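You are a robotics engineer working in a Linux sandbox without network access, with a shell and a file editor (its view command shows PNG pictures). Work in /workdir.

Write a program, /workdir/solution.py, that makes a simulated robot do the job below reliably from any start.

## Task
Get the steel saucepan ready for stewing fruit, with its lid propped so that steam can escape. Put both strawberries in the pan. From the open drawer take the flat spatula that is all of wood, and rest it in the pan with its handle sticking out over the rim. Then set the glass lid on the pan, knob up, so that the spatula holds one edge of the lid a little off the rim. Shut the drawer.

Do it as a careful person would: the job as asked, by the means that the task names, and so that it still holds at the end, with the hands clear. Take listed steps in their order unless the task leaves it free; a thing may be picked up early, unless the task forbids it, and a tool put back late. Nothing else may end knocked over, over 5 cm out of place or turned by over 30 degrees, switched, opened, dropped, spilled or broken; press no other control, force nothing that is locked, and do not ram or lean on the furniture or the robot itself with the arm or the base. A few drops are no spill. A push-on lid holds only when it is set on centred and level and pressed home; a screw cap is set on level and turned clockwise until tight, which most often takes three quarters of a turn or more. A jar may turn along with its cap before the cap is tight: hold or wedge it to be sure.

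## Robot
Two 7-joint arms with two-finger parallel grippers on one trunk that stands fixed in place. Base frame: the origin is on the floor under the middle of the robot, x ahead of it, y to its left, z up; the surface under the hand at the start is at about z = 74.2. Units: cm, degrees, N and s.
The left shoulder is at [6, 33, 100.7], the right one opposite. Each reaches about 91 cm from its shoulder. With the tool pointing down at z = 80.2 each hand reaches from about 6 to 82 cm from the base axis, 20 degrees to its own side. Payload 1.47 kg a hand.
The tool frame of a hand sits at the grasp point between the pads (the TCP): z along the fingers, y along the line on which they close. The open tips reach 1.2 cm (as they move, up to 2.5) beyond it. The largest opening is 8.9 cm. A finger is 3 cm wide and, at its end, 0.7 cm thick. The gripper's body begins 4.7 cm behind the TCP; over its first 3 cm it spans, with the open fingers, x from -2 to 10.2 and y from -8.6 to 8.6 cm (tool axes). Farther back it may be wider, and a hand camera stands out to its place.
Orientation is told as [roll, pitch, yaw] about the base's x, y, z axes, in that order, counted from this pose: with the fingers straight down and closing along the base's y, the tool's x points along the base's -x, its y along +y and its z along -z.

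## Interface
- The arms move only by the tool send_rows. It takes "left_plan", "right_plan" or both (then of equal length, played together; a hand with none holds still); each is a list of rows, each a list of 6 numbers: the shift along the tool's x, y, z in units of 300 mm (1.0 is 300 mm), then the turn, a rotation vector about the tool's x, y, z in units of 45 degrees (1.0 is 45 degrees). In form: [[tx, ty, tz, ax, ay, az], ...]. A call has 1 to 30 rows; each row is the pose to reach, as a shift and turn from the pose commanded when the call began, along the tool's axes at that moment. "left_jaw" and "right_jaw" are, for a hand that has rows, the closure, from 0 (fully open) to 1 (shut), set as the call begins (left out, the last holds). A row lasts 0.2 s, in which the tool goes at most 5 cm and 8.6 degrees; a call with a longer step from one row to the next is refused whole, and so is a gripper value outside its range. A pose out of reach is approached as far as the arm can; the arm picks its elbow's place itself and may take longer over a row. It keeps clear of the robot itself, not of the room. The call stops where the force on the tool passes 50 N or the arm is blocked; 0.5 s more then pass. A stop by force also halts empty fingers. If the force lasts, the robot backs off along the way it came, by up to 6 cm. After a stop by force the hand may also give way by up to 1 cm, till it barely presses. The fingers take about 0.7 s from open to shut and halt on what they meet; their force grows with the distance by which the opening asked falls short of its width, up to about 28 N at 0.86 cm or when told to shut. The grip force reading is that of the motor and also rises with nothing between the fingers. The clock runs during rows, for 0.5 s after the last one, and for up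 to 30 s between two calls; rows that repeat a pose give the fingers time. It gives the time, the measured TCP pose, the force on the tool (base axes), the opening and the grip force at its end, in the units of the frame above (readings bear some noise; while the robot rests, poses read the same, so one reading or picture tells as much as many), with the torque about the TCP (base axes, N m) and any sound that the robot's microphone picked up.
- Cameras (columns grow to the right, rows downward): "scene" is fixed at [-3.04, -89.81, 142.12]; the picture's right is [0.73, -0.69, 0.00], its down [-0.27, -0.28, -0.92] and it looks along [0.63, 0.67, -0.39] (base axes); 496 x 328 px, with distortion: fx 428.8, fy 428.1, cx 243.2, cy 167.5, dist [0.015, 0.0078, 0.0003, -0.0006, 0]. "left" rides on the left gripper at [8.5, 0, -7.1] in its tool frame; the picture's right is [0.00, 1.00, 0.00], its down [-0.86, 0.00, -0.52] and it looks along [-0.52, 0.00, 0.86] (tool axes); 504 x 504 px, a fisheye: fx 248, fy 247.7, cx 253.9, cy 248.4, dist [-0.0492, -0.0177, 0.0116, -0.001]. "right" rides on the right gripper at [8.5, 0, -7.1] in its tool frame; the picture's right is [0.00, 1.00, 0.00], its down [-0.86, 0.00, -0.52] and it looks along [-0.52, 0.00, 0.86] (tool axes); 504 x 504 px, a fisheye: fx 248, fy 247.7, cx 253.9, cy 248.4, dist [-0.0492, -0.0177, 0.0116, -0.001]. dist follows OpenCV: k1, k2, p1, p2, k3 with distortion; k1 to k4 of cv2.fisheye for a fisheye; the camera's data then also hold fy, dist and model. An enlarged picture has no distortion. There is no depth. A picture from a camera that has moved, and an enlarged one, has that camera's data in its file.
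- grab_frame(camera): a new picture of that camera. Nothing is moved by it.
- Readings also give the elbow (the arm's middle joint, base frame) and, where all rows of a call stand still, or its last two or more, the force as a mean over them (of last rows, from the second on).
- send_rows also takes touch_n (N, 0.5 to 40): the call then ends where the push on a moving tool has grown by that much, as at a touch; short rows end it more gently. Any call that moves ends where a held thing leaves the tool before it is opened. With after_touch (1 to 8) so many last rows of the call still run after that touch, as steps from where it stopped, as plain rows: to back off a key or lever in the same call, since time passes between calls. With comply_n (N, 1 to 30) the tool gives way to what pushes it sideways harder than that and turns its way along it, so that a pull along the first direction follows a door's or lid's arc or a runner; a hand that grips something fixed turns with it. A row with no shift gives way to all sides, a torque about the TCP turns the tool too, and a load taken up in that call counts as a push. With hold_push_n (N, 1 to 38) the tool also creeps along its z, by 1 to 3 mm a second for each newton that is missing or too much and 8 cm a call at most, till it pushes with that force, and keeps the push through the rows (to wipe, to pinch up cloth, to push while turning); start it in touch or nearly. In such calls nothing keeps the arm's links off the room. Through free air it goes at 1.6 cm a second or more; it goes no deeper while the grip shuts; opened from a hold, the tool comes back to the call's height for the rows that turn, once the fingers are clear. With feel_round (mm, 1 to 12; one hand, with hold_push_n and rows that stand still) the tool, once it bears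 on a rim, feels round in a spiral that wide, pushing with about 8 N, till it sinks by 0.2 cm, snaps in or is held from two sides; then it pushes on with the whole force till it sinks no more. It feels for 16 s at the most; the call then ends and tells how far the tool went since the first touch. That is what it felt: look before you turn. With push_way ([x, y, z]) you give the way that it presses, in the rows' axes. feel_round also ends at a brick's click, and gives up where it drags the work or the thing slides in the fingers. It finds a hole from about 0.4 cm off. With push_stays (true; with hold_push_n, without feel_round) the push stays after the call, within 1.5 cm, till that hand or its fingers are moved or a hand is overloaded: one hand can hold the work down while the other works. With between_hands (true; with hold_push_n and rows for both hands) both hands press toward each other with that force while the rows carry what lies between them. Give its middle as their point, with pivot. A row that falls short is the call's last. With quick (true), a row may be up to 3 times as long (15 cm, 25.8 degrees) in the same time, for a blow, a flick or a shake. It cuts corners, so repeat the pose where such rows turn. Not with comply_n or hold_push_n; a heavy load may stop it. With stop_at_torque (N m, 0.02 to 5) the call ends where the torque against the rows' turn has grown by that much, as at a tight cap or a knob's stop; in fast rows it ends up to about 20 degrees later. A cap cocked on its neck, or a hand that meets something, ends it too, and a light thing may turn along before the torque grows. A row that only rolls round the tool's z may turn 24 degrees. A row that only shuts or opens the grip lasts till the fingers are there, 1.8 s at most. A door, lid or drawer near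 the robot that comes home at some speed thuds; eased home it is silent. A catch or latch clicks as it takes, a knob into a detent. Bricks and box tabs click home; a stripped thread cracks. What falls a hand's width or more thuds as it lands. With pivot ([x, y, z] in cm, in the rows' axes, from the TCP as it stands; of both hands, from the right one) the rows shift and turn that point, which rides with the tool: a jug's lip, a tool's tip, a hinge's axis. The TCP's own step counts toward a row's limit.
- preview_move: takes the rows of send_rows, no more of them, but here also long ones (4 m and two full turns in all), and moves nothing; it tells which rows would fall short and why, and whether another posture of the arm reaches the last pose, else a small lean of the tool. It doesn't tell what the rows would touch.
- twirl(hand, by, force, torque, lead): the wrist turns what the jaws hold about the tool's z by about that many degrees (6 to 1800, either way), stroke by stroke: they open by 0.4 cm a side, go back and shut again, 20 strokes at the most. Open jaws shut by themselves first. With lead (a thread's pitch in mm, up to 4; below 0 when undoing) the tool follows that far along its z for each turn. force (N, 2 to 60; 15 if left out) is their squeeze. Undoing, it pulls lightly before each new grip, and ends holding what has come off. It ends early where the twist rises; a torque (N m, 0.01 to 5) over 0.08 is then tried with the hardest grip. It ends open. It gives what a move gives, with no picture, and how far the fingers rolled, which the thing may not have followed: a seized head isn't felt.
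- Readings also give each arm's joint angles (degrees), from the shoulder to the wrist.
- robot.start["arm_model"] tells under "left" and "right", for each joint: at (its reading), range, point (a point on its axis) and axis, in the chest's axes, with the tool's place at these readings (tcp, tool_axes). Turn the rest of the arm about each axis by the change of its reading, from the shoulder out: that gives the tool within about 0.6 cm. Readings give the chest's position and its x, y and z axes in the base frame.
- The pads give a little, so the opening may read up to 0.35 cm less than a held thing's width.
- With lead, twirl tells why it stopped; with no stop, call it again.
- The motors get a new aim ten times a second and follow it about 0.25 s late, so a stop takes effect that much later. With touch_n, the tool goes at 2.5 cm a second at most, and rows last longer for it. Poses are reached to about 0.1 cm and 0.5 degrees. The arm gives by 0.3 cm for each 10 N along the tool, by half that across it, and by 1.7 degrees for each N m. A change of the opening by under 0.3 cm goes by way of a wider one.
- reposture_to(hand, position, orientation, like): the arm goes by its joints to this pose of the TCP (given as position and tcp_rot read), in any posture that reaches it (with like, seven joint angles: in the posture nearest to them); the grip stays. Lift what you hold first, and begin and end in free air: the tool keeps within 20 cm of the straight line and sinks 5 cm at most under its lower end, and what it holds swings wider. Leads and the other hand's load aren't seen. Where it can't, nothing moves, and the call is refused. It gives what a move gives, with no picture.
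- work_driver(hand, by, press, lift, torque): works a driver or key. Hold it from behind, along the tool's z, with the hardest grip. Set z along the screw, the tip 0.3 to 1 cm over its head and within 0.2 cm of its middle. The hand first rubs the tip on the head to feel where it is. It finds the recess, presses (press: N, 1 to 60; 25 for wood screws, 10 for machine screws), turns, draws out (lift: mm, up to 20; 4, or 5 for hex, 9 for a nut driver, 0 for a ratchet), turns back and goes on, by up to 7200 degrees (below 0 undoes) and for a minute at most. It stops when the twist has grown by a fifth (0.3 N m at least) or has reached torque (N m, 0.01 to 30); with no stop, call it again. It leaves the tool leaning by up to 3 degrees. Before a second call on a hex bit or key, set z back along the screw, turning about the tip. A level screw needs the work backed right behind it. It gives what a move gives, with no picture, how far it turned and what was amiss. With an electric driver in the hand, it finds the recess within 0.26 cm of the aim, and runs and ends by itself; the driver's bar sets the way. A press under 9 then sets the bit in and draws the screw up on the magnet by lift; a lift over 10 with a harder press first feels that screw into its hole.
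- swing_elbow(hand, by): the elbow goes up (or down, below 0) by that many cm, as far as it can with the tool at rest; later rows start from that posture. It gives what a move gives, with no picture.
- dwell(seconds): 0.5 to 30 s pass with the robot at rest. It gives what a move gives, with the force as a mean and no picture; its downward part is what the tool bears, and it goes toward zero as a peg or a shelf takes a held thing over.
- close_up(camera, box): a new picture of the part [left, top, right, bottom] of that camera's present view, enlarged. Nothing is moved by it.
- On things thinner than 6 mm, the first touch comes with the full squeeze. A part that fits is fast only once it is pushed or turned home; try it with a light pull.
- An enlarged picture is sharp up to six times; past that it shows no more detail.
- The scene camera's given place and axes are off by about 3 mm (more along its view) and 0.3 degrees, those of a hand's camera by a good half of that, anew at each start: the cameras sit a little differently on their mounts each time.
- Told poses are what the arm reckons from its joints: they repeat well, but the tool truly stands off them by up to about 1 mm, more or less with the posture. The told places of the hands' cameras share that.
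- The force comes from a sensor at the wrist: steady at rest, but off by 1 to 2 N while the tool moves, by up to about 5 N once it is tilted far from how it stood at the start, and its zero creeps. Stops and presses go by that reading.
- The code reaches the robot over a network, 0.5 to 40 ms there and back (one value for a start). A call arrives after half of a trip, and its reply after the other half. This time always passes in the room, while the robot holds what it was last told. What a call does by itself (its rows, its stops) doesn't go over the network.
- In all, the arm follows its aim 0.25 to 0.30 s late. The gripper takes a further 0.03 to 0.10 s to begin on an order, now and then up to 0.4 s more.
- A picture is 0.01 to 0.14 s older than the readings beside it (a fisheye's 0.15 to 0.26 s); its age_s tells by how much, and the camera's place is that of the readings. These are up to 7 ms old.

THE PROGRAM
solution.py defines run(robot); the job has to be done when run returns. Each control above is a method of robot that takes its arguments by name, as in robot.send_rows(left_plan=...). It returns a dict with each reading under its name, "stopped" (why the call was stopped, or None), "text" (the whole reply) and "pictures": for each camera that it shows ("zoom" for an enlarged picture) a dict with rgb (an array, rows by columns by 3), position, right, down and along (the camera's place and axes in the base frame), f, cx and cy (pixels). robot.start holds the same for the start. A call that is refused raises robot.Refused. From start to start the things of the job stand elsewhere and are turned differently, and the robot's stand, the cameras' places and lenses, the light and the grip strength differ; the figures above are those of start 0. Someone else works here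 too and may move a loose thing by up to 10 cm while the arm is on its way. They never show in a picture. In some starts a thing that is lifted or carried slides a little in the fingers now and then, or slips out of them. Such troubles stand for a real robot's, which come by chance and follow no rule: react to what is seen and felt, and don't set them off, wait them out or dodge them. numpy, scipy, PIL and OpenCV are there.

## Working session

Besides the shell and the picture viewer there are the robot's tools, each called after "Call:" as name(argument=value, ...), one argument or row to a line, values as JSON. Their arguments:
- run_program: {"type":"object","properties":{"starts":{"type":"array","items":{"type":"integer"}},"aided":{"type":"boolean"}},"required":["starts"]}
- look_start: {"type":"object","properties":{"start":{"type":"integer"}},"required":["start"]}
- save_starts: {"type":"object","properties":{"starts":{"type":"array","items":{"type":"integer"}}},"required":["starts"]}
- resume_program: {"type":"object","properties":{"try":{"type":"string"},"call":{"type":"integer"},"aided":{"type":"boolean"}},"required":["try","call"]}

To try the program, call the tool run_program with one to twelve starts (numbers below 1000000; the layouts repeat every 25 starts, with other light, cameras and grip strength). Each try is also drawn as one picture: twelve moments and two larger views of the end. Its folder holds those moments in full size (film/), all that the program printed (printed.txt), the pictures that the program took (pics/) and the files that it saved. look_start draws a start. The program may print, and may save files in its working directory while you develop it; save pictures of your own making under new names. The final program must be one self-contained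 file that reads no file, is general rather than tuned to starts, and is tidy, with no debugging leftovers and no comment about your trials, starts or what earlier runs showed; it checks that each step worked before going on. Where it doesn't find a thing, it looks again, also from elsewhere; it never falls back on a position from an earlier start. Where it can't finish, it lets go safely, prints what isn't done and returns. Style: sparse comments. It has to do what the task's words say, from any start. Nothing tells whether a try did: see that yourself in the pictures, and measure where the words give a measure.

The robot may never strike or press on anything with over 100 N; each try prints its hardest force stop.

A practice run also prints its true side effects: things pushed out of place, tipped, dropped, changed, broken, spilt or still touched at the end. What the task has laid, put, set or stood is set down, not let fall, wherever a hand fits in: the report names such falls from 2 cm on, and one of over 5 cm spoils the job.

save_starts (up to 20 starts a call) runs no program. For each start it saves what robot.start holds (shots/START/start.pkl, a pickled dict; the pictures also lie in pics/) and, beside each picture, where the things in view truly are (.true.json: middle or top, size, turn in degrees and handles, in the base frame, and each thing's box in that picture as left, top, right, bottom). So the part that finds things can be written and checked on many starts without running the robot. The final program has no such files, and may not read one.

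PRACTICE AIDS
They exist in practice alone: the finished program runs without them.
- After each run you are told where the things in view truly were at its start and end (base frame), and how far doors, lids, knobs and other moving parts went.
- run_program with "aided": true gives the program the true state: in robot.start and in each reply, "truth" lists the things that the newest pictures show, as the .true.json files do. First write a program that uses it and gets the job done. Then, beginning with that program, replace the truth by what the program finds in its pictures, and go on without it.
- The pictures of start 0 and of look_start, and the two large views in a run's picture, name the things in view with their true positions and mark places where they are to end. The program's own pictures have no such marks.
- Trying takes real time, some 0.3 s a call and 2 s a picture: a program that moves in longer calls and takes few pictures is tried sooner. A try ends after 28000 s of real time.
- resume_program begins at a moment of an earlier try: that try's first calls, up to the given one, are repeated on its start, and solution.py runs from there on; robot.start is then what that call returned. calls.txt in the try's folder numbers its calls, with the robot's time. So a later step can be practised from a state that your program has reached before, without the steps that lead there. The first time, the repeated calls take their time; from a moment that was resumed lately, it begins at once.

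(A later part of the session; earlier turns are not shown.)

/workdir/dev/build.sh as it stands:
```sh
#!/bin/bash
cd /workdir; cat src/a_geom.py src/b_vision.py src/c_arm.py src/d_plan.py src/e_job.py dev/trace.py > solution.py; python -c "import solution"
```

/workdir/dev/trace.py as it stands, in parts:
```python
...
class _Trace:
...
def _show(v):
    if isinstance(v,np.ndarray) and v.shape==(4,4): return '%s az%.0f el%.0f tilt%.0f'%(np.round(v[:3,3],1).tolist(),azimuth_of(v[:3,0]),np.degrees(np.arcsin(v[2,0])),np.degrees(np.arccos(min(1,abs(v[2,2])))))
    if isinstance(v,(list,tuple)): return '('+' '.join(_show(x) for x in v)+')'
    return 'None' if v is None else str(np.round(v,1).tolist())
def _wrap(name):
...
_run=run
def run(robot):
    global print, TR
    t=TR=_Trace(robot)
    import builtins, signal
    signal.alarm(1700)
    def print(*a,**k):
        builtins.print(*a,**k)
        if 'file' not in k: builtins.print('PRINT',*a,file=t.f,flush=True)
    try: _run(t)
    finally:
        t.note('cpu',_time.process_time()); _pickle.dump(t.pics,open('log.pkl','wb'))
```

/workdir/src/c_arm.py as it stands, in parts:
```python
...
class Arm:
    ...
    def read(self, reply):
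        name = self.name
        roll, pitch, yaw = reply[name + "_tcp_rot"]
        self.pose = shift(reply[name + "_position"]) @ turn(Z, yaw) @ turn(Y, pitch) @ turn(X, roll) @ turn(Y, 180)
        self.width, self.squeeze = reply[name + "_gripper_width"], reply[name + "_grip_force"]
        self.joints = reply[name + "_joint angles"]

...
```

```bash
cd /workdir; cat src/b_vision.py
```

```text
# ---------------------------------------------------------------- sight

LIGHTER, MORE_RED_LIGHT = np.array([(0, 1, 0), (1, 0, 0)], float)
REDDER, YELLOWER, WARMER = np.array([(1, -1, 0), (0, 1, -1), (1, 0, -1)], float)
WOODIER = YELLOWER / 0.08


class View:
    """A hand camera's picture as the logarithms of its colours, NaN where it shows nothing of use."""

    def __init__(self, picture, hand):
        self.place = np.array(picture["position"], float)
        self.axes = np.array([picture["right"], picture["down"], picture["along"]], float)
        self.focal, self.centre = vec(picture["f"], picture["fy"]), vec(picture["cx"], picture["cy"])
        self.lens = np.append(picture["dist"][::-1], 1)
        self.colour = np.log(cv2.GaussianBlur(np.float32(picture["rgb"]), (0, 0), 0.8) + 8)

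        flat = (vec(*np.indices(self.colour.shape[:2])[::-1]) - self.centre) / self.focal
        angles = np.linspace(0, 1.6, 200)
        angle = np.interp(norm(flat), self.bend(angles), angles)[..., None]
        self.rays = np.concatenate([unit(flat) * np.sin(angle), np.cos(angle)], axis=-1) @ self.axes

        hidden = np.uint8(norm(flat * self.focal) > 0.48 * len(flat))
        for part in hand:
            cv2.fillConvexPoly(hidden, cv2.convexHull(np.int32(self.project(part))), 1)
        self.colour[hidden > 0] = np.nan
        self.redness, self.yellowness = (np.nan_to_num(tint - np.nanmedian(tint))
                                         for tint in (self.colour @ REDDER, self.colour @ YELLOWER))

    def bend(self, angle):
        return angle * np.polyval(self.lens, angle ** 2)

    def project(self, points):
        local = (points - self.place) @ self.axes.T
        aside = np.hypot(local[..., 0], local[..., 1]) + 1e-9
        scale = self.bend(np.minimum(np.arctan2(aside, local[..., 2]), 1.6)) / aside
        return local[..., :2] * scale[..., None] * self.focal + self.centre

    def meet(self, height, rays=None):
        """Where the rays, by default those of all pixels, pass through a height below the camera."""
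        rays = self.rays if rays is None else rays
        return self.place + rays * min(height - self.place[2], 0) / np.minimum(rays[..., 2:], -1e-3)

    def sample(self, points):
        pixels = np.float32(self.project(points)).reshape(len(points), -1, 2)
        found = cv2.remap(self.colour, pixels, None, cv2.INTER_LINEAR, borderValue=(np.nan,) * 3)
        return found.reshape(points.shape)

    def without(self, mask):
        view = copy(self)
        view.colour = np.where(ndimage.binary_dilation(mask, iterations=3)[..., None], np.float32("nan"), self.colour)
        return view


class Outline:
    """A thing's look: pairs of points of which the first outdoes the second in some shade of colour."""

    def __init__(self, *groups):
        self.pairs = np.vstack([np.stack([more, less], axis=1) for more, less, _ in groups])
        self.shades = np.vstack([np.tile(shade, (len(more), 1)) for more, _, shade in groups])

    def match(self, views, poses, least_seen=0.6):
        """From -1 to 1 for each pose; about 0 where the thing is not, and less where little of it is in view."""
        scores = []
        for first in range(0, len(poses), 500):
            points = apply(poses[first:first + 500], self.pairs.reshape(-1, 3))
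            colours = [view.sample(points) for view in views]
            steps = np.hstack([dot(colour[:, ::2] - colour[:, 1::2], self.shades) for colour in colours])
            seen = np.maximum(np.isfinite(steps).sum(axis=1), least_seen * len(self.pairs))
            scores.append(np.nansum(self.agreement(steps), axis=1) / seen)
        return np.concatenate(scores)

    @staticmethod
    def agreement(steps):
        return steps / (1 + abs(steps))

    def best(self, views, poses, least_seen=0.6):
        scores = self.match(views, poses, least_seen)
        return poses[scores.argmax()], scores.max()

    def refine(self, views, pose_from, spread, least_seen=0.6):
        """Best of the poses that pose_from makes of values around zero, by the cross-entropy method."""
        random = np.random.default_rng(0)
        mean, scatter = np.zeros(len(spread)), np.diag(np.square(spread))
        for _ in range(4 + 2 * len(spread)):
            values = random.multivariate_normal(mean, scatter, 50 * len(spread))
            order = np.argsort(0.005 * norm(values / spread) - self.match(views, pose_from(*values.T), least_seen))
            best = values[order[:len(order) // 8]]
            mean, scatter = best.mean(axis=0), 0.2 * scatter + 0.8 * np.cov(best.T)
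        return self.best(views, pose_from(*mean[:, None]), least_seen)


def step_across(points, toward, shade):
    return points + toward, points - toward, shade


def ring_step(radius, height, reach, shade, count=48):
    return ring(radius + reach, height, count), ring(radius - reach, height, count), shade


def level_grid(near, reach, step):
    steps = np.arange(-reach, reach + step / 2, step)
    return shift(vec(*grid(near[0] + steps, near[1] + steps), COUNTER_TOP))


def counter_grid(room, step):
    return shift(vec(*grid(room.edge + np.arange(3, 42, step), np.arange(-72, 72, step)), COUNTER_TOP))


def find_counter_edge(views):
    x, y = np.arange(35, 80, 0.1)[:, None], np.arange(-75, 76, 1.5)
    steps = []
    for view in views:
        over_it = x < view.place[0]
        skyline = vec(x + 0.45 * over_it, y, np.where(over_it, COUNTER_TOP, COUNTER_UNDERSIDE))
        steps.append((view.sample(skyline + 0.3 * X) - view.sample(skyline - 0.3 * X)) @ LIGHTER / 0.15)
    steps = np.hstack(steps)
    scores = np.nansum(Outline.agreement(steps), axis=1) / np.maximum(np.isfinite(steps).sum(axis=1), 2 * len(y))
    DBG.append(scores.max())
    return x[scores.argmax(), 0] if scores.max() > 0.25 else None


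def find_drawer(views, edge):
    """x of the open drawer's front and y of that front's right end, or None."""
    x, y = np.arange(edge - 16, edge - 2, 1.0), np.arange(6, DRAWER_WIDTH - 5, 2.0)
    walls = Outline(*[step_across(vec(x, middle + side * 0.6, DRAWER_WALL_TOP), -0.3 * side * Y, (LIGHTER - REDDER) / 0.2)
                      for middle in (3.5, DRAWER_WIDTH - 3.5) for side in (-1, 1)])
    board = Outline(step_across(vec(0, y, DRAWER_FRONT_TOP), 0.3 * X, REDDER / 0.1),
                    (vec(2.7, y, DRAWER_WALL_TOP), vec(1.0, y, DRAWER_FRONT_TOP), -REDDER / 0.1))
    at_end, walls_score = walls.best(views, shift(vec(0, np.arange(-70, -5, 0.1), 0)))
    corner, board_score = board.best(views, shift(vec(np.arange(edge - 45, edge - 15, 0.1), 0, 0)) @ at_end, 1.5)
    DBG.extend([walls_score, board_score])
    return tuple(corner[:2, 3]) if min(walls_score, board_score) > 0.15 else None


def find_round_thing(views, spots, rough, fine):
    """Best upright pose at or near one of the spots, and how well the rough and the fine outline match there."""
    scores, found = rough.match(views, spots, min(1.5, 0.6 * len(views))), []
    for _ in range(3):
        spot, rough_score = spots[scores.argmax()], scores.max()
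        if rough_score > -1:
            pose, score = fine.refine(views, lambda x, y: shift(vec(x, y, 0)) @ spot, (0.5, 0.5))
            found.append((pose, rough_score, score))
            scores[norm(place_of(spots - spot)) < 6] = -1
    DBG.extend(v for f in found for v in f[1:])
    return max(found, key=lambda match: match[1] + 2 * match[2])


def find_pan(views, spots):
    """Middle of the pan's foot, at or near one of the spots, or None."""
    rim = RIM_TOP - COUNTER_TOP - 0.1
    rough = Outline(ring_step(PAN_OUTER, rim, 0.6, MORE_RED_LIGHT / 0.25, 24),
                    (ring(1.5, rim, 12), ring(7.6, rim, 12), LIGHTER / 0.2),
                    *[(ring(10, rim, 12), ring(radius, rim, 12), WARMER / 0.1) for radius in (3, 7)])
    fine = Outline(ring_step(PAN_OUTER, rim, 0.16, (MORE_RED_LIGHT + WARMER) / 0.5, 72))
    pose, rough_score, score = find_round_thing(without_bright_colours(views), spots, rough, fine)
    return place_of(pose) if rough_score + 3 * score > 0.85 else None


def pan_looks_the_same(before, now, pan):
    rim = [pan + ring(PAN_OUTER + side * 0.5, RIM_TOP - COUNTER_TOP, 72) for side in (1, -1)]
    a, b = (np.nan_to_num(Outline.agreement((view.sample(rim[0]) - view.sample(rim[1])) / 0.3)) for view in (before, now))
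    DBG.append(np.sum(a * b) / np.sqrt(np.sum(a * a) * np.sum(b * b)))
    return np.sum(a * b) > 0.55 * np.sqrt(np.sum(a * a) * np.sum(b * b))


def find_pan_handle(views, pan):
    along = np.arange(11.5, PAN_HANDLE_END - 0.5, 0.5)
    middle = vec(along, 0, np.interp(along, (10, PAN_HANDLE_END), (7.8, 9.2)))
    bar = Outline(*[(middle + side * 1.8 * Y, middle + side * 0.4 * Y, (WARMER + 0.3 * LIGHTER) / 0.2) for side in (-1, 1)])
    pose, score = bar.best(views, shift(pan) @ turn(Z, np.arange(0, 360, 1.0)))
    DBG.append(score)
    return azimuth_of(pose[:3, 0]) if score > 0.3 else None


def knob_step(reach, count):
    return ring_step(KNOB_RADIUS, KNOB_HEIGHT, reach, MORE_RED_LIGHT / 0.6, count)


def lid_outline(reach, count):
    """The knob is dark, and the steel band is greyer than what lies outside it."""
    return Outline(knob_step(reach, 2 * count // 3),
                   ring_step(LID_RADIUS, LID_BAND_HEIGHT, reach, (WARMER + 0.6 * MORE_RED_LIGHT) / 0.35, count))


def find_flat_lid(views, spots):
    """Pose of the lid where it lies knob up on the counter, at or near one of the spots, or None."""
    pose, rough_score, score = find_round_thing(views, spots, lid_outline(0.5, 24), lid_outline(0.16, 60))
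    return pose if rough_score + 2 * score > 0.72 else None


def find_raised_lid(views, expected):
    """Pose of the lid, in whatever tilt, near where it is expected, or None. It takes two views."""
    knob, pose = shift(KNOB_HEIGHT * Z), expected

    def changed(x, y, z, roll, pitch):
        return pose @ knob @ shift(vec(x, y, z)) @ turn(X, roll) @ turn(Y, pitch) @ inverse(knob)

    for reach, spread in ((0.5, (0.7, 0.7, 0.5, 4, 4)), (0.25, (0.25, 0.25, 0.25, 2, 2))):
        pose, score = lid_outline(reach, 60).refine(views, changed, spread, 1.3)
    _, knob_score = Outline(knob_step(0.3, 32)).best(views, pose[None], 1.3)
    DBG.extend([score, knob_score])
    return pose if min(score, knob_score) > 0.19 else None


def find_stray_lid(views, near):
    """Pose of the lid however it has come to lie, as long as its knob shows, or None."""
    knob = shift(KNOB_HEIGHT * Z)
    spots = (level_grid(near, 18, 0.8)[:, None] @ shift(vec(0, 0, np.arange(-1, 13)))).reshape(-1, 4, 4)
    azimuth, tilt = grid(np.arange(0, 360, 15), np.arange(2, 66, 5))
    tilts = knob @ turn(heading(azimuth), tilt) @ inverse(knob)
    likely = spots[np.argsort(-Outline(knob_step(0.6, 12)).match(views, spots, len(views)))[:120]]
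    pose, _ = lid_outline(0.6, 24).best(views, (likely[:, None] @ tilts).reshape(-1, 4, 4), len(views))
    return find_raised_lid(views, pose)


def spatula_edge(along, side, reach):
    half = np.interp(along, *SPATULA_OUTLINE)
    return step_across(vec(along, side * half, 0), reach * unit(vec(np.gradient(half, along), -side, 0)), WOODIER)


def spatula_outline(reach, sides=(-1, 1)):
    along = np.concatenate([np.arange(0.7, 8, 0.7), np.arange(8.5, SPATULA_LENGTH, 1.0)])
    return Outline(*[spatula_edge(along, side, reach) for side in sides],
                   step_across(vec(0, np.linspace(-1.5, 1.5, 5), 0), 1.5 * reach * X, WOODIER),
                   step_across(vec(SPATULA_LENGTH, np.linspace(-0.3, 0.3, 5), 0), -1.5 * reach * X, WOODIER))


def without_bright_colours(views):
    return [view.without((view.redness > 0.45) | (view.yellowness > 0.65)) for view in views]


def on_surface(view, room, height):
    """The view cut down to the counter's top or the drawer's inside, whichever is at that height."""
    top, sill, wall = (view.meet(z) for z in (COUNTER_TOP, COUNTER_UNDERSIDE, DRAWER_WALL_TOP))
    if height == COUNTER_TOP:
        return view.without(top[..., 0] < room.edge + 0.5)
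    return view.without((np.maximum(top, sill)[..., 0] > room.edge) | (wall[..., 0] > room.edge + 4)
                        | (sill[..., 0] < room.front + FRONT_THICKNESS)
                        | (abs(wall[..., 1] - room.end - DRAWER_WIDTH / 2) > DRAWER_WIDTH / 2 - 4))


def wooden_lines(views, near, level):
    """Poses, with x along the line, of whatever looks like a wooden shaft."""
    cell = 0.3
    x, y = (middle + np.arange(-28, 28, cell) for middle in near[:2])
    layers = np.float32([view.sample(vec(x[:, None], y, level)) @ WOODIER for view in views])
    seen = np.maximum(np.isfinite(layers).sum(axis=0), 1)
    lines = [(0, 0, 0, 0)]
    for azimuth in np.arange(0, 180, 3.0):
        across = np.rint(heading(azimuth + 90)[:2] * 1.15 / cell).astype(int)
        ridge = layers - np.maximum(np.roll(layers, across, (1, 2)), np.roll(layers, -across, (1, 2)))
        stroke = np.zeros((41, 41))
        stroke[tuple(np.int32(20.5 + np.arange(-20, 21)[:, None] * heading(azimuth)[:2]).T)] = 1
        strength = cv2.filter2D(np.nansum(Outline.agreement(ridge), axis=0) / seen, -1, stroke / stroke.sum())
        peaks = np.argwhere((strength == cv2.dilate(strength, np.ones((15, 15)))) & (strength > 0.15))
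        lines += [(strength[i, j], x[i], y[j], azimuth) for i, j in peaks]
    _, x, y, azimuth = np.transpose(sorted(lines)[-40:])
    return shift(vec(x, y, level)) @ turn(Z, azimuth)


def spatulas_along(lines):
    flip, along = grid((0, 180), np.arange(9, 28, 0.75))
    return (lines[:, None] @ turn(Z, flip) @ shift(vec(-along, 0, 0))).reshape(-1, 4, 4)


def fit_spatula(views, pose, least_seen, freedoms=3):
    """Best pose near the given one and its score; three freedoms keep it in its own plane, five do not."""
    def changed(along, beside, angle, above=0.0, slope=0.0):
        return pose @ shift(vec(20 + along, beside, above)) @ turn(Z, angle) @ turn(Y, slope) @ shift(-20 * X)

    for reach, spread in ((0.5, (0.8, 0.3, 1.5, 0.6, 3)), (0.25, (0.3, 0.1, 0.5, 0.2, 1))):
        pose, _ = spatula_outline(reach).refine(views, changed, spread[:freedoms], least_seen)
    return spatula_outline(0.5).best(views, pose[None], least_seen)


def find_flat_spatula(views, room, near, height, expected=None):
    """Pose of the spatula where it lies in the drawer or on the counter, or None."""
    views = [on_surface(view, room, height) for view in without_bright_colours(views)]
    least_seen = 0.5 if expected is None else 0.25
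    guesses = spatulas_along(wooden_lines(views, near, height + SHAFT_RADIUS))
    pose, score = fit_spatula(views, spatula_outline(0.5).best(views, guesses, 0.5)[0], least_seen)
    DBG.append(score)
    if expected is not None:
        unmoved, unmoved_score = fit_spatula(views, expected, least_seen)
        DBG.append(unmoved_score)
        if unmoved_score > score - 0.07:
            pose, score = unmoved, unmoved_score
    return pose if score > 0.4 else None


def find_stray_spatula(views, near, height):
    """Pose of the spatula however it has come to lie, up to a hand's length above that height, or None."""
    views, camera = without_bright_colours(views), views[0].place
    lines = wooden_lines(views[:1], near, height + 5)[:, None]
    level, swing = grid(height + np.arange(0.5, 15, 0.8), np.arange(-48, 49, 4))
    sight, flat = place_of(lines) - camera, lines[..., :3, 0]
    along = cos(swing)[:, None] * flat + sin(swing)[:, None] * unit(sight - dot(sight, flat)[..., None] * flat)
    shafts = (shift(camera + sight * (level[:, None] - camera[2]) / sight[..., 2:]).reshape(-1, 4, 4)
              @ turn(Z, azimuth_of(along).ravel()) @ turn(Y, -np.degrees(np.arcsin(along[..., 2])).ravel()))
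    edges = [Outline(spatula_edge(np.arange(10, 23, 2), side, 0.5)) for side in (-1, 1)]
    scores = np.min([edge.match(views, shafts @ shift(-16 * X), len(views)) for edge in edges], axis=0)
    guesses = spatulas_along(shafts[np.argsort(-scores)[:300]])
    scores = np.min([spatula_outline(0.5, [side]).match(views, guesses, len(views)) for side in (-1, 1)], axis=0)
    scores -= abs(ends_of(guesses)[..., 2].min(axis=1) - height - 5) > 7
    pose, score = fit_spatula(views, guesses[scores.argmax()], 0.8 * len(views), freedoms=5)
    DBG.append(score)
    return pose if score > 0.35 else None


def find_spatula_again(view, room, expected):
    if lies_flat(expected):
        return find_flat_spatula([view], room, ends_of(expected).mean(axis=0), surface_under(expected), expected)
    pose, score = fit_spatula(without_bright_colours([view]), expected, 0.25)
    DBG.append(score)
    return pose if score > 0.3 else None


def find_resting_spatula(views, pan):
    """Pose of the spatula with its blade in the pan and its shaft on the rim, or None."""
    views, outline = without_bright_colours(views), spatula_outline(0.45)
    guesses = vec(*grid(np.arange(0, 360, 3), (4, 6, 7.5), np.arange(-15, 16, 5), (0, 2.5)))
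    guess = guesses[outline.match(views, resting_spatula(pan, *guesses.T)).argmax()]
    pose, score = outline.refine(views, lambda *change: resting_spatula(pan, *(guess[:, None] + change)), (2, 0.8, 3, 1))
    DBG.append(score)
    return pose if score > 0.3 else None


def find_grip(views, outline, tool, grip):
    """The tool's pose in the frame of a held thing that may have slid or turned between the pads."""
    pads = shift(1.5 * Z)
    before = outline.match(views, (tool @ inverse(grip))[None])[0]
    pose, score = outline.refine(views, lambda x, z, angle: tool @ pads @ shift(vec(x, 0, z)) @ turn(Y, angle)
                                 @ inverse(grip @ pads), (1.0, 0.4, 6))
    DBG.extend([before, score])
    return inverse(pose) @ tool if score > max(0.25, before + 0.08) else grip


def find_berries(view, room):
    """Middle and azimuth of the long axis of each strawberry on the counter or in the pan."""
    height = COUNTER_TOP + BERRY_RADIUS
    flesh = ndimage.binary_fill_holes(ndimage.binary_opening(view.redness > 0.5, iterations=2))
    leaves = (view.redness < -0.25) & (view.colour[..., 0] < np.nanmedian(view.colour[..., 0]) - 0.6)
    labels, _ = ndimage.label(ndimage.binary_closing(flesh | leaves, iterations=3))
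    found = []
    for label in np.setdiff1d(labels[flesh], 0):
        rays, is_flesh = view.rays[labels == label], flesh[labels == label]
        distance = norm(view.meet(height, rays[is_flesh].mean(axis=0)) - view.place)
        offsets = (rays - rays[is_flesh].mean(axis=0)) * distance
        spreads, axes = np.linalg.eigh(np.cov(offsets[is_flesh].T))
        lengthwise = offsets @ axes[:, 2]
        touching_pair = spreads[2] > 1.25 ** 2
        for part in (lengthwise < 0, lengthwise >= 0) if touching_pair else (norm(offsets) < 2.8,):
            area = (part & is_flesh).sum() * (distance / view.focal[0]) ** 2
            ray = rays[part].mean(axis=0)
            middle = view.meet(height, ray)
            on_counter = room.edge < view.meet(COUNTER_TOP, ray)[0] and middle[0] < room.edge + 42
            if 2.5 < area < 15 and spreads[2] < 2.4 ** 2 and on_counter:
                crown = part & ~is_flesh
                way = unit(rays[crown].mean(axis=0) - ray) if crown.sum() > 0.08 * part.sum() else axes[:, 2]
                found.append((middle, azimuth_of(view.meet(height, ray + way / distance) - middle)))
                DBG.append(area)
    return found


def find_all_berries(views, room):
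    """The strawberries that most views agree on, each as the nearest view has it."""
    sightings = [(norm(middle - view.place), middle) for view in views for middle, _ in find_berries(view, room)]
    groups = []
    for _, middle in sorted(sightings, key=lambda sighting: sighting[0]):
        nearest = min(groups, key=lambda group: norm(group[0] - middle), default=None)
        if nearest and norm(nearest[0] - middle) < 2.2:
            nearest.append(middle)
        else:
            groups.append([middle])
    return [group[0] for group in sorted(groups, key=len, reverse=True)[:BERRY_COUNT]]


class Clutter:
    """Map of the counter: it is bare where two views agree on its pattern."""

    CELL = 0.4

    def __init__(self, views, room):
        self.corner = vec(room.edge - 15, -90)
        x, y = (start + np.arange(0, size, self.CELL) for start, size in zip(self.corner, (65, 180)))
        patterns = []
        for view in views:
            light = ndimage.gaussian_filter(view.sample(vec(x[:, None], y, COUNTER_TOP))[..., 2], 1.0, truncate=2)
            seen, light = np.isfinite(light) & (x[:, None] > room.edge + 1), np.nan_to_num(light)
            background = ndimage.gaussian_filter(light * seen, 3) / (ndimage.gaussian_filter(1.0 * seen, 3) + 1e-6)
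            patterns.append(np.clip(light - background, -0.15, 0.15) * seen)
        around = partial(ndimage.gaussian_filter, sigma=1.6 / self.CELL)
        agreement = np.max([around(a * b) / np.sqrt(around(a * a) * around(b * b) + 1e-9)
                            for a, b in combinations(patterns, 2)], axis=0)
        self.agreement = agreement
        taken = ndimage.binary_opening((agreement < 0.55) & (x[:, None] > room.edge + 1), iterations=3)
        self.distance = ndimage.distance_transform_edt(~taken) * self.CELL

    def at(self, points):
        cells = np.moveaxis((points[..., :2] - self.corner) / self.CELL, -1, 0)
        return ndimage.map_coordinates(self.distance, cells, order=0)


DBG = []
```

```bash
cd /workdir; cat dev/ed.py dev/tr.sh dev/ev.py dev/off.py; ls runs | tail -30
```

```text
def sub(s,a,b):
    assert a in s,a
    return s.replace(a,b)
def cut(s,a,b,new):
    i=s.index(a); j=s.index(b,i); return s[:i]+new+s[j:]
def rd(n): return open('/workdir/src/'+n+'.py').read()
def wr(n,s): open('/workdir/src/'+n+'.py','w').write(s)
#!/bin/bash
# usage: tr.sh run first last  (compact)
awk -v a=$2 -v b=$3 '/^[0-9]/{n=$1} n>=a&&n<=b' runs/$1/trace.txt | grep -v 'mean_squeeze\|round_thing\|grab_frame' | grep -v 'pinch/grip.* 0\.[012] j' | sed -E 's/ j \[[^]]*\]//; s/; the commanded pose.*//; s/stopped in row ([0-9]+) \((left|right) hand\):/STOP\1/; s/the force on the tool changed by as much as was asked/touch/; s/the held thing left the tool/left-tool/; s/, /,/g; s/^ +/  /; s#/travel/move#/T#; s#/look_at##; s#(t[0-9]+) [^ ]*/([^ /]*/[^ /]*) #\1 \2 #; s/(\.[0-9])[0-9],/\1,/g; s/(\.[0-9])[0-9]\]/\1]/g; s/\] \[(-?[0-9]+)\.[0-9],(-?[0-9]+)\.[0-9],(-?[0-9]+)\.[0-9]\] F/] \1,\2,\3 F/; s/F \[-?[01]\.[0-9],-?[01]\.[0-9],-?[01]\.[0-9]\] //; s/strawberry/sb/; s/wooden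 spatula5.7/spat/; s/saucepan lid18.0/lid/' | cut -c1-${4:-190}
import sys,pickle,glob,time,warnings; sys.path.insert(0,'/workdir/dev')
from common import tile,label,save
exec(''.join(open(f'/workdir/src/{f}.py').read() for f in ('a_geom','b_vision')))
np.set_printoptions(precision=2,suppress=True,linewidth=200)
def toolpose(st,n):
    r,p,y=st[n+'_tcp_rot']; return shift(st[n+'_position'])@turn(Z,y)@turn(Y,p)@turn(X,r)@turn(Y,180)
class E_:
    def __init__(s,e,T):
        s.e=e; s.n=e['n']; s.who=e['who'].split('_run_code/')[-1]; s.cam=e['cam']; s.T=T; s.pose=toolpose(e['state'],s.cam); s.width=e['state'][s.cam+'_gripper_width']
        s.room=r=Room()
        if 'centre top drawer' in T:
            d=T['centre top drawer']; c=d['centre']; r.front=c[0]-20.5; r.end=c[1]-39.1; r.edge=c[0]+7.3-30+d['now']
        if 'saucepan' in T:
            p=T['saucepan']; r.pan_handle=p['yaw']; r.pan=vec(*p['centre'][:2],COUNTER_TOP)-8.3*heading(p['yaw'])
    @property
    def rgb(s): return cv2.imdecode(s.e['pic']['rgb'],1)
    @property
    def view(s):
        if not hasattr(s,'_v'): s._v=View(dict(s.e['pic'],rgb=s.rgb),[apply(s.pose,p) for p in hand_parts(s.width)[:7]])
        return s._v
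    def spat(s):
        t=s.T['wooden spatula']; flat=abs(t['centre'][2]-74.8)<.3 or abs(t['centre'][2]-91.6)<.3
        return shift(np.array(t['centre'])-0.05*Z)@turn(Z,t['yaw']+180)@turn(Y,0 if flat else -t['tilt'])@shift(-SPATULA_LENGTH/2*X)
def log(run):
    L=pickle.load(open(f'/workdir/runs/{run}/log.pkl','rb')); key=lambda t:t['name']+(str(t['size'][1]) if t['name']=='strawberry' else '')
    T={}
    for e in L[::-1]:
        for t in e['truth'] or []: T[key(t)]=t
    out=[]
    for e in L:
        T=dict(T)
        for t in e['truth'] or []: T[key(t)]=t
        if e['cam'] in('left','right'): out.append(E_(e,T))
    return out
def runs(pat='*'): return [p.split('/')[-2] for p in sorted(glob.glob(f'/workdir/runs/{pat}/log.pkl'))]
def draw(im,v,P,c=(0,255,0)):
    for u in v.project(P.reshape(-1,3)): cv2.circle(im,(int(u[0]+.5),int(u[1]+.5)),1,c,-1)
    return im
def ortho(v,c,z,h=12,res=0.08):
    a=np.arange(-h,h,res); P=vec(c[0]-a[:,None],c[1]-a[None],z)
    return np.uint8(np.clip(np.nan_to_num(np.exp(v.sample(P))-8),0,255))
exec(open('/workdir/dev/ev.py').read())
exec(''.join(open(f'/workdir/src/{f}.py').read() for f in ('c_arm','d_plan','e_job')))
from common import load
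class FR:
    class Refused(Exception): pass
    def preview_move(s,**k): return {'text':''}
def mkjob(s):
    d,th=load(s); r=FR(); r.start=d; j=Job(r); room=j.room
    T={t['name']+(str(t['size'][1]) if t['name']=='strawberry' else ''):t for t in th}
    c=T['centre top drawer']['centre']; room.front=c[0]-20.7; room.end=c[1]-39.1; room.edge=c[0]+7.4
    p=T['saucepan']; room.pan_handle=p['yaw']; room.pan=vec(*p['centre'][:2],COUNTER_TOP)-8.3*heading(p['yaw'])
    room.lid=shift(vec(*T['saucepan lid']['centre'][:2],COUNTER_TOP)); j.T=T
    t=T['wooden spatula']; j.spat=shift(np.array(t['centre'])-0.05*Z)@turn(Z,t['yaw']+180)@shift(-SPATULA_LENGTH/2*X)
    for a in j.arms:
        a.aim=a.pose=a.parking_pose(); a.width=0.5
        def mv(*poses,a=a,**k): a.aim=a.pose=poses[-1]; a.last=poses
        a.move=mv
    return j
def rpy(p,r): return shift(np.array(p,float))@turn(Z,r[2])@turn(Y,r[1])@turn(X,r[0])@turn(Y,180)
def why(arm,goal,n=8):
    points=arm.points(); ends=np.array([arm.aim,goal]); g=arm.clearance(ends,points); print('ends',g,arm.slack(ends))
    for route in list(arm.routes(goal))[::4][:n+6]:
        way=interpolate([arm.aim,*route],1.5,5.0); fe=norm(place_of(way)[:,None]-place_of(ends))
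        least=np.minimum(1.2,(g-0.4+0.15*fe).min(axis=1)); d=arm.clearance(way,points)-least
        print(place_of(route[0]),place_of(route[-2]) if len(route)>1 else '','slack %.1f'%arm.slack(way).min(),'clear %.1f at %d/%d'%(d.min(),d.argmin(),len(d)))
018_start16
019_start16
020_start16
021_start1
021_start17
021_start2
022_start0
022_start10
022_start11
022_start12
022_start17
022_start3
022_start4
022_start5
022_start6
022_start7
022_start8
022_start9
023_start10
023_start13
023_start14
023_start15
023_start16
023_start17
023_start18
023_start19
023_start20
023_start21
023_start23
023_start9
```

```bash
cd /workdir; python - <<'E'
s=open('dev/trace.py').read()
s=s.replace("str(np.round(v,1).tolist())","str(np.round(np.float64(v),1).tolist())")
s=s.replace("""    try: _run(t)
    finally:""","""    try: _run(t)
    except Exception as e:
        print('CRASH',repr(e)[:200],[(f.name,f.lineno) for f in _tb.extract_tb(e.__traceback__)][-5:])
    finally:""")
open('dev/trace.py','w').write(s)
E
dev/build.sh; for r in 20 23 18 13 21; do echo == $r; awk '/^[0-9]/{n=$1} /PRINT/{print n,$0}' runs/023_start$r/trace.txt; done
```

```text
== 20
116 PRINT rest_spatula: the spatula is out of reach
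120 PRINT rest_spatula: the spatula is out of reach
124 PRINT rest_spatula: the spatula is out of reach
128 PRINT rest_spatula: the spatula is out of reach
132 PRINT rest_spatula: the spatula is out of reach
136 PRINT Not done: spatula resting in the pan; lid propped on the spatula; drawer shut
== 23
80 PRINT put_berries_in: the left hand lost what it held
155 PRINT put_berries_in: the right hand lost what it held
267 PRINT put_berries_in: the strawberry could not be gripped
342 PRINT put_berries_in: the strawberry could not be gripped
417 PRINT put_berries_in: the strawberry could not be gripped
419 PRINT Not done: both strawberries in the pan; spatula resting in the pan; lid propped on the spatula; drawer shut
== 18
94 PRINT put_berries_in: the pan's place is not certain
== 13
16 PRINT survey: the pan is not in sight
== 21
189 PRINT rest_spatula: the right hand lost what it held
```

```bash
cd /workdir; dev/tr.sh 023_start20 95 122
```

```text
95 t129 let_go/grip l [64.9,-7.6,94.4] 0,20,117 w 4.0 0.1
  TRUE sb3.4 [64.7,-7.4,92.6] -69.0 36
  TRUE sb3.2 [62.5,-4.2,92.8] 126.0 21
96 t131 move_berry/move l [64.4,-6.6,105.2] 0,20,117 w 4.0 0.1
98 t133 aim_camera/T l [52.5,2.4,113.6] 0,29,146 w 4.0 0.0
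  SEE pan [63.3,-4.4,91.0] | 0.60 0.42
  SEE berries (([65.2,-7.5,92.6] 123.1) ([62.9,-3.9,92.6] 123.1)) | 7.59 6.42
101 t136 aim_camera/T l [48.0,21.3,114.7] 29,59,154 w 4.0 0.0
104 t138 look_for_spatula/T r [31.3,-21.5,100.9] 0,12,-180 w 2.6 0.2
  SEE flat_spatula [43.6,-21.6,74.8] az-180 el0 tilt0 | 0.61
107 t140 close_on_spatula/T r [35.1,-21.7,83.9] 0,14,-179 w 2.6 0.0
  SEE flat_spatula [43.9,-21.9,74.8] az-180 el0 tilt0 | 0.56 0.57
  SEE spatula_again [43.9,-21.9,74.8] az-180 el0 tilt0 | 0.56 0.57
109 t144 close_on_spatula/feel r [36.4,-22.0,78.2] 0,14,-179 w 2.6 0.0
  TRUE spat [50.5,-27.6,74.8] 0.0 0
110 t146 close_on_spatula/feel r [36.5,-22.0,77.0] 0,14,-179 F [-2.3,0.1,5.3] w 2.6 0.2 STOP7 touch
  TRUE spat [50.8,-27.6,74.8] 0.0 0
  TRUE centre top drawer [41.1,4.3,76.5] None None
111 t146 close_on_spatula/move r [36.5,-22.1,77.0] 0,14,-179 w 2.6 0.0
  SEE flat_spatula [34.1,-14.4,74.8] az-1 el0 tilt0 | 0.56 0.06
  SEE spatula_again [34.1,-14.4,74.8] az-1 el0 tilt0 | 0.56 0.06
113 t148 close_on_spatula/move r [35.5,-22.0,84.0] 0,15,-179 w 2.6 0.0
115 t150 look_for_spatula/T r [31.4,-21.6,101.0] 0,12,-179 w 2.6 0.1
  SEE flat_spatula [50.0,-27.7,74.8] az180 el0 tilt0 | 0.56
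PRINT rest_spatula: the spatula is out of reach
119 t151 look_for_spatula/T r [31.3,-21.6,100.9] 0,12,-179 w 2.6 0.1
  SEE flat_spatula [50.3,-27.6,74.8] az180 el0 tilt0 | 0.59
PRINT rest_spatula: the spatula is out of reach
```

```bash
cd /workdir; dev/tr.sh 023_start23 17 215
```

```text
18 t30 aim_camera/T l [60.8,40.0,113.6] 0,30,-172 w 0.48 0.0
  SEE berries (([81.1,48.5,92.6] -34.6) ([73.3,41.7,92.6] -25.8)) | 7.94 8.93
21 t31 take_berry/T l [72.2,42.1,101.1] 0,10,164 w 5.64 0.0
  SEE berries (([81.7,48.6,92.6] -48.8) ([73.1,41.7,92.6] 149.5)) | 7.10 9.94
23 t35 take_berry/feel l [73.0,41.8,94.0] 0,10,164 w 5.64 0.1
  SEE berries (([81.5,48.2,92.6] -41.5) ([73.1,41.7,92.6] -106.5)) | 5.38 7.06
38 t53 pinch/grip l [73.0,41.7,93.9] 0,10,164 w 3.21 1.8
41 t56 pinch/grip l [73.0,41.7,93.9] 0,10,164 w 3.09 6.4
44 t59 back_off/move l [72.4,41.9,97.9] 0,10,164 w 3.09 5.8
  TRUE sb3.4 [72.3,42.1,96.5] -24.0 1
46 t66 move_berry/T l [73.5,-11.8,105.0] -0,34,146 w 3.09 5.8
  TRUE sb3.4 [73.9,-12.0,103.7] -43.0 25
  SEE pan [72.0,-11.2,91.0] | 0.40 0.50
49 t68 move_berry/T l [72.9,-12.1,105.1] -0,35,131 w 3.09 6.0
  TRUE sb3.4 [73.2,-12.5,103.8] -59.0 25
  SEE pan [72.1,-11.2,91.0] | 0.43 0.50
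51 t73 move_berry/feel l [74.0,-13.4,95.5] -0,34,131 w 3.09 6.4
  TRUE sb3.4 [74.3,-13.7,94.3] -59.0 25
52 t75 move_berry/feel l [74.1,-13.7,94.4] -0,34,131 w 3.09 6.6 STOP7 touch
  TRUE sb3.4 [74.5,-13.9,93.1] -59.0 25
53 t77 let_go/grip l [74.1,-13.7,94.4] -0,34,131 w 3.93 0.1
  TRUE sb3.4 [74.5,-13.6,92.6] -53.0 37
54 t79 move_berry/move l [72.9,-12.1,105.0] 0,34,131 w 3.93 0.1
  TRUE sb3.4 [74.4,-13.7,92.6] -59.0 36
56 t81 aim_camera/T l [61.4,-3.9,113.6] 0,30,146 w 3.93 0.1
  SEE pan [72.2,-11.3,91.0] | 0.62 0.41
  SEE berries (([74.7,-14.1,92.6] 122.2)) | 8.72
59 t88 aim_camera/T l [68.8,45.8,113.5] 0,29,-168 w 3.93 0.0
  SEE berries (([81.4,48.4,92.6] -49.3)) | 7.78
62 t89 take_berry/T l [78.7,48.9,100.9] 0,25,168 w 5.64 0.7
  SEE berries (([81.5,48.5,92.6] -52.3)) | 8.38
64 t94 take_berry/feel l [81.1,48.6,93.9] 0,25,169 w 5.64 0.0
  SEE berries (([81.5,48.4,92.6] -146.8)) | 5.50
72 t102 pinch/grip l [81.1,48.6,93.9] 0,25,169 w 3.69 0.7
75 t105 pinch/grip l [81.1,48.6,93.9] 0,25,169 w 3.51 4.4
78 t108 back_off/move l [80.6,48.7,94.9] 0,25,169 w 3.39 0.2 STOP3 left-tool
  TRUE sb3.2 [80.0,49.4,92.3] -50.0 21
PRINT put_berries_in: the left hand lost what it held
81 t112 withdraw/move l [80.6,48.6,100.9] 0,25,169 w 3.39 0.0
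83 t115 park/T l [40.1,45.9,117.9] -0,9,-160 w 3.39 0.1
84 t119 sweep/move l [49.0,7.0,121.0] 0,32,-179 w 0.39 0.1
86 t121 sweep/move l [61.9,35.0,121.1] 0,30,179 w 0.39 0.1
88 t124 sweep/move l [40.1,46.0,117.9] 0,9,-160 w 0.39 0.0
89 t127 sweep/move r [48.9,-7.0,120.8] 0,31,-179 w 0.45 0.0
91 t130 sweep/move r [61.9,-34.8,120.9] 0,29,-179 w 0.45 0.0
93 t132 sweep/move r [39.9,-45.9,118.0] 0,10,160 w 0.45 0.2
95 t136 aim_camera/T r [60.0,-15.3,113.4] 0,30,-161 w 0.45 0.1
  SEE pan [72.2,-11.0,91.0] | 0.60 0.40
  SEE berries (([80.0,48.5,92.6] 26.0) ([74.9,-14.4,92.6] -62.7)) | 5.86 8.31
  SEE berries (([80.6,49.1,92.6] 160.7) ([75.1,-15.2,92.6] 122.1)) | 7.85 7.71
  SEE berries (([74.7,-13.8,92.6] 126.7) ([79.9,48.4,92.6] 44.4)) | 7.99 4.16
  SEE berries (([74.4,-13.5,92.6] 39.9)) | 4.39
  SEE berries (([74.5,-13.7,92.6] 120.1)) | 8.14
  SEE all_berries ([74.5,-13.7,92.6] [80.6,49.1,92.6]) | 8.14
98 t142 park/T r [39.9,-45.8,117.9] 0,10,160 w 0.45 0.1
100 t145 aim_camera/T l [68.0,46.3,113.6] 0,30,-167 w 0.39 0.0
  SEE berries (([80.3,49.0,92.6] 146.0)) | 7.79
103 t147 take_berry/T l [77.5,49.3,100.8] 0,25,169 w 5.64 0.1
  SEE berries (([80.2,48.9,92.6] 138.2)) | 7.62
105 t151 take_berry/feel l [79.8,48.8,94.2] 0,25,169 w 5.64 0.1
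  SEE berries (([80.4,48.9,92.6] -140.3)) | 5.91
  TRUE sb3.2 [80.0,49.3,92.3] -48.0 21
115 t162 pinch/grip l [79.8,48.8,94.2] 0,25,169 w 3.45 1.7
118 t165 pinch/grip l [79.8,48.8,94.2] 0,25,169 w 3.36 3.8
121 t168 back_off/move l [78.5,49.1,97.9] 0,25,169 w 3.33 4.0
  TRUE sb3.2 [78.5,49.6,95.8] -45.0 23
123 t170 move_berry/T l [70.0,26.2,100.9] -0,25,174 w 3.33 2.9
  TRUE sb3.2 [70.0,26.7,98.9] -41.0 23
124 t173 move_berry/feel l [71.7,25.9,95.4] 0,25,174 w 3.33 3.1
  TRUE sb3.2 [71.7,26.4,93.3] -41.0 23
125 t175 move_berry/feel l [72.1,25.9,94.3] 0,25,173 w 3.33 3.8 STOP5 touch
  TRUE sb3.2 [72.1,26.4,92.3] -40.0 23
126 t177 let_go/grip l [72.1,25.9,94.3] 0,25,173 w 4.17 0.0
  TRUE sb3.2 [72.0,26.4,92.3] -41.0 21
127 t178 move_berry/move l [70.0,26.3,100.8] 0,25,173 w 4.11 0.1
129 t180 aim_camera/T l [59.3,27.4,113.4] 0,30,174 w 4.11 0.0
  SEE berries (([74.8,-14.8,92.6] -62.8) ([72.1,26.0,92.6] 145.1)) | 7.57 7.95
132 t185 park/T l [39.9,46.0,117.9] 0,10,-159 w 4.11 0.0
134 t189 aim_camera/T r [60.5,15.6,113.0] 0,37,-138 w 0.45 0.1
  SEE berries (([72.1,26.1,92.6] 160.2) ([74.6,-14.1,92.6] -64.2)) | 7.27 7.97
137 t191 take_berry/T r [67.1,23.5,98.8] 0,54,-152 F [-2.0,-1.6,-0.3] w 5.61 0.0
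  SEE berries (([72.3,26.2,92.6] 150.0)) | 8.24
139 t195 take_berry/feel r [71.7,25.8,93.7] 0,55,-152 F [-2.1,-1.9,-0.6] w 5.61 0.0
  SEE berries (([72.3,26.2,92.6] 142.6)) | 7.61
145 t202 pinch/grip r [71.7,25.8,93.6] 0,55,-152 F [-1.9,-2.0,-0.7] w 3.93 0.9
148 t204 pinch/grip r [71.7,25.8,93.6] 0,55,-152 F [-2.1,-2.1,-0.7] w 3.81 4.1
151 t208 back_off/move r [69.1,24.6,96.5] 0,55,-152 F [-1.6,-2.0,-1.2] w 3.81 4.3
  TRUE sb3.2 [69.5,25.1,95.1] -41.0 21
153 t211 move_berry/T r [69.5,23.1,108.3] 0,54,-151 F [1.5,-4.6,0.5] w 3.57 0.1 heard: thud STOP7 left-tool
  TRUE sb3.2 [76.8,30.0,92.2] -171.0 129
  TRUE sb3.2 [76.9,30.3,92.1] -179.0 141
PRINT put_berries_in: the right hand lost what it held
157 t217 park/T r [40.3,-45.8,118.0] 0,9,160 w 3.57 0.0
158 t220 sweep/move l [37.9,21.0,120.9] 0,32,179 w 0.48 0.0
160 t222 sweep/move l [50.9,48.9,120.9] 0,30,-179 w 0.48 0.1
162 t225 sweep/move l [39.9,46.0,117.8] 0,10,-160 w 0.48 0.0
163 t227 sweep/move r [38.1,-20.8,120.9] 0,31,-179 w 0.57 0.2
165 t229 sweep/move r [51.4,-48.6,121.1] 0,29,-179 w 0.57 0.1
167 t230 sweep/move r [40.4,-45.8,118.1] 0,10,160 w 0.57 0.1
169 t233 aim_camera/T r [60.0,-14.6,113.6] -0,29,-161 w 0.57 0.1
  SEE pan [72.6,-10.8,91.0] | 0.63 0.42
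  SEE berries (([75.2,-14.5,92.6] 126.1)) | 7.95
  SEE berries (([76.6,30.4,92.6] -167.7)) | 3.12
  SEE berries (([74.6,-13.6,92.6] -39.7)) | 7.09
  SEE berries () |
  SEE berries (([77.0,30.3,92.6] -170.1) ([75.0,-13.5,92.6] 123.5)) | 4.01 8.29
  SEE all_berries ([75.0,-13.5,92.6] [76.6,30.4,92.6]) | 4.01 8.29
172 t239 park/T r [40.4,-45.8,118.0] 0,9,160 w 0.57 0.0
174 t242 aim_camera/T l [63.7,30.9,113.6] 0,30,178 w 0.48 0.0
  SEE berries (([76.7,30.2,92.6] 176.6) ([74.9,-15.9,92.6] 175.7)) | 4.86 5.35
177 t244 take_berry/T l [75.1,30.2,101.0] 0,15,177 w 5.55 0.0
  SEE berries (([76.8,30.1,92.6] -2.0)) | 8.44
179 t248 take_berry/feel l [76.7,30.0,94.1] 0,15,177 w 5.55 0.1
  SEE berries (([77.0,30.1,92.6] 8.7)) | 7.98
190 t261 pinch/grip l [76.6,30.1,94.0] 0,15,177 w 3.33 1.9
193 t264 pinch/grip l [76.6,30.1,94.0] 0,15,177 w 3.24 4.3
196 t267 back_off/move l [75.8,30.1,97.9] 0,15,177 w 3.24 4.5
  TRUE sb3.2 [76.0,30.2,96.0] -178.0 141
198 t270 move_berry/T l [66.9,22.2,100.8] -0,15,170 w 3.24 4.5
  TRUE sb3.2 [67.2,22.3,98.9] 175.0 141
199 t273 move_berry/feel l [68.1,22.0,95.2] -0,15,170 w 3.24 4.2
  TRUE sb3.2 [68.4,22.1,93.3] 175.0 141
200 t274 move_berry/feel l [68.3,21.9,94.1] -0,15,170 w 3.24 4.8
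  TRUE sb3.2 [68.6,22.0,92.1] 175.0 140
201 t276 let_go/grip l [68.3,22.0,94.1] -0,15,170 w 4.05 0.0
202 t277 move_berry/move l [67.0,22.2,100.9] -0,15,170 w 4.05 0.2
204 t279 aim_camera/T l [55.6,24.2,113.6] -0,30,170 w 4.05 0.1
  SEE berries (([75.0,-15.1,92.6] -63.3) ([68.5,21.9,92.6] 165.7)) | 8.48 4.83
207 t284 park/T l [39.8,46.0,117.9] 0,10,-159 w 4.05 0.1
209 t287 aim_camera/T r [58.6,13.8,113.5] 0,29,-138 w 0.57 0.0
  SEE berries (([68.5,22.5,92.6] 156.6) ([75.0,-13.7,92.6] -64.7)) | 4.74 8.13
212 t290 take_berry/T r [62.9,21.8,99.2] 0,49,-167 w 5.55 0.2
  SEE berries (([68.2,22.1,92.6] 163.6)) | 5.15
214 t294 take_berry/feel r [67.1,22.3,93.9] 0,49,-167 w 5.55 0.0
  SEE berries (([68.3,22.1,92.6] 167.9)) | 6.38
```

```bash
cd /workdir; awk '/^[0-9]/{n=$1} n>=214&&n<=240' runs/023_start23/trace.txt | grep -v 'grab_frame' | cut -c1-200
```

```text
214 t294 put_berries_in/move_berry/take_berry/feel r [67.19, 22.38, 93.93] [0.0, 49.8, -167.8] F [-1.5, -1.3, -0.8] w 5.55 0.0 j [65, 57, -35, 62, -6, 25, 48]
    SEE berries (([68.3, 22.1, 92.6] 167.9)) | 6.38
216 t295 put_berries_in/move_berry/take_berry/grip r [67.16, 22.36, 93.85] [0.0, 49.8, -167.8] F [-1.8, -1.5, -0.4] w 5.55 0.0 j [65, 57, -35, 62, -6, 25, 48]
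217 t297 put_berries_in/move_berry/take_berry/move r [62.78, 21.36, 99.21] [0.0, 49.8, -167.8] F [-1.7, -1.2, -1.1] w 5.55 0.0 j [75, 47, -40, 75, -7, 25, 49]
219 t299 in/move_berry/take_berry/look_down_on/aim_camera/travel/move r [58.35, 13.94, 113.44] [-0.2, 29.8, -137.8] F [-0.4, -0.9, -0.5] w 5.55 0.0 j [52, 24, -14, 68, 8, 57, -4]
    SEE berries (([68.1, 22.1, 92.6] 149.7) ([74.6, -14.0, 92.6] -63.4)) | 4.81 7.73
222 t302 put_berries_in/move_berry/take_berry/travel/move r [62.26, 21.95, 98.72] [0.2, 54.6, -175.0] F [-1.8, -1.4, -1.1] w 5.55 0.1 j [79, 51, -46, 73, -14, 28, 64]
    SEE berries (([68.2, 22.0, 92.6] 165.2)) | 4.65
224 t306 put_berries_in/move_berry/take_berry/feel r [67.1, 22.4, 93.74] [0.1, 54.6, -175.0] F [-1.9, -1.9, -0.9] w 5.55 0.1 j [69, 62, -42, 60, -11, 28, 62]
    SEE berries (([68.3, 22.1, 92.6] 165.1)) | 6.01
226 t307 put_berries_in/move_berry/take_berry/grip r [67.1, 22.39, 93.73] [0.2, 54.6, -175.0] F [-2.0, -1.8, -0.8] w 5.55 0.0 j [69, 62, -42, 60, -11, 28, 62]
227 t309 put_berries_in/move_berry/take_berry/move r [62.19, 21.96, 98.75] [0.2, 54.6, -175.0] F [-1.7, -1.5, -0.9] w 5.55 0.1 j [79, 51, -46, 73, -14, 28, 64]
229 t311 in/move_berry/take_berry/look_down_on/aim_camera/travel/move r [58.27, 14.0, 113.34] [0.1, 29.8, -137.7] F [-0.6, -0.8, -1.2] w 5.55 0.1 j [51, 24, -13, 69, 7, 57, -4]
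    SEE berries (([67.5, 21.9, 92.6] 162.4) ([74.5, -13.9, 92.6] -61.8)) | 4.83 7.94
232 t313 put_berries_in/move_berry/take_berry/travel/move r [62.58, 21.12, 99.63] [0.1, 44.8, -167.6] F [-1.8, -1.4, -0.6] w 5.55 0.1 j [70, 45, -34, 71, -6, 32, 44]
    SEE berries (([68.3, 22.0, 92.6] 164.5)) | 5.28
234 t318 put_berries_in/move_berry/take_berry/feel r [67.21, 22.25, 93.91] [0.1, 44.9, -167.6] F [-1.2, -1.4, -0.8] w 5.55 0.1 j [61, 58, -30, 57, -4, 32, 43]
    SEE berries (([68.4, 22.1, 92.6] 169.3)) | 6.85
236 t319 put_berries_in/move_berry/take_berry/grip r [67.2, 22.25, 93.92] [0.1, 44.8, -167.6] F [-1.4, -1.3, -0.6] w 5.55 0.0 j [61, 58, -30, 57, -4, 32, 43]
237 t320 put_berries_in/move_berry/take_berry/move r [63.19, 21.33, 99.54] [0.1, 44.8, -167.6] F [-1.3, -1.2, -0.6] w 5.55 0.0 j [68, 46, -33, 69, -6, 32, 44]
239 t322 in/move_berry/take_berry/look_down_on/aim_camera/travel/move r [58.37, 13.88, 113.5] [-0.1, 29.9, -137.9] F [-1.0, -1.0, -0.4] w 5.55 0.0 j [50, 24, -12, 69, 7, 57, -3]
    SEE berries (([68.1, 21.9, 92.6] 147.0) ([74.4, -14.1, 92.6] 114.7)) | 4.73 7.98
```

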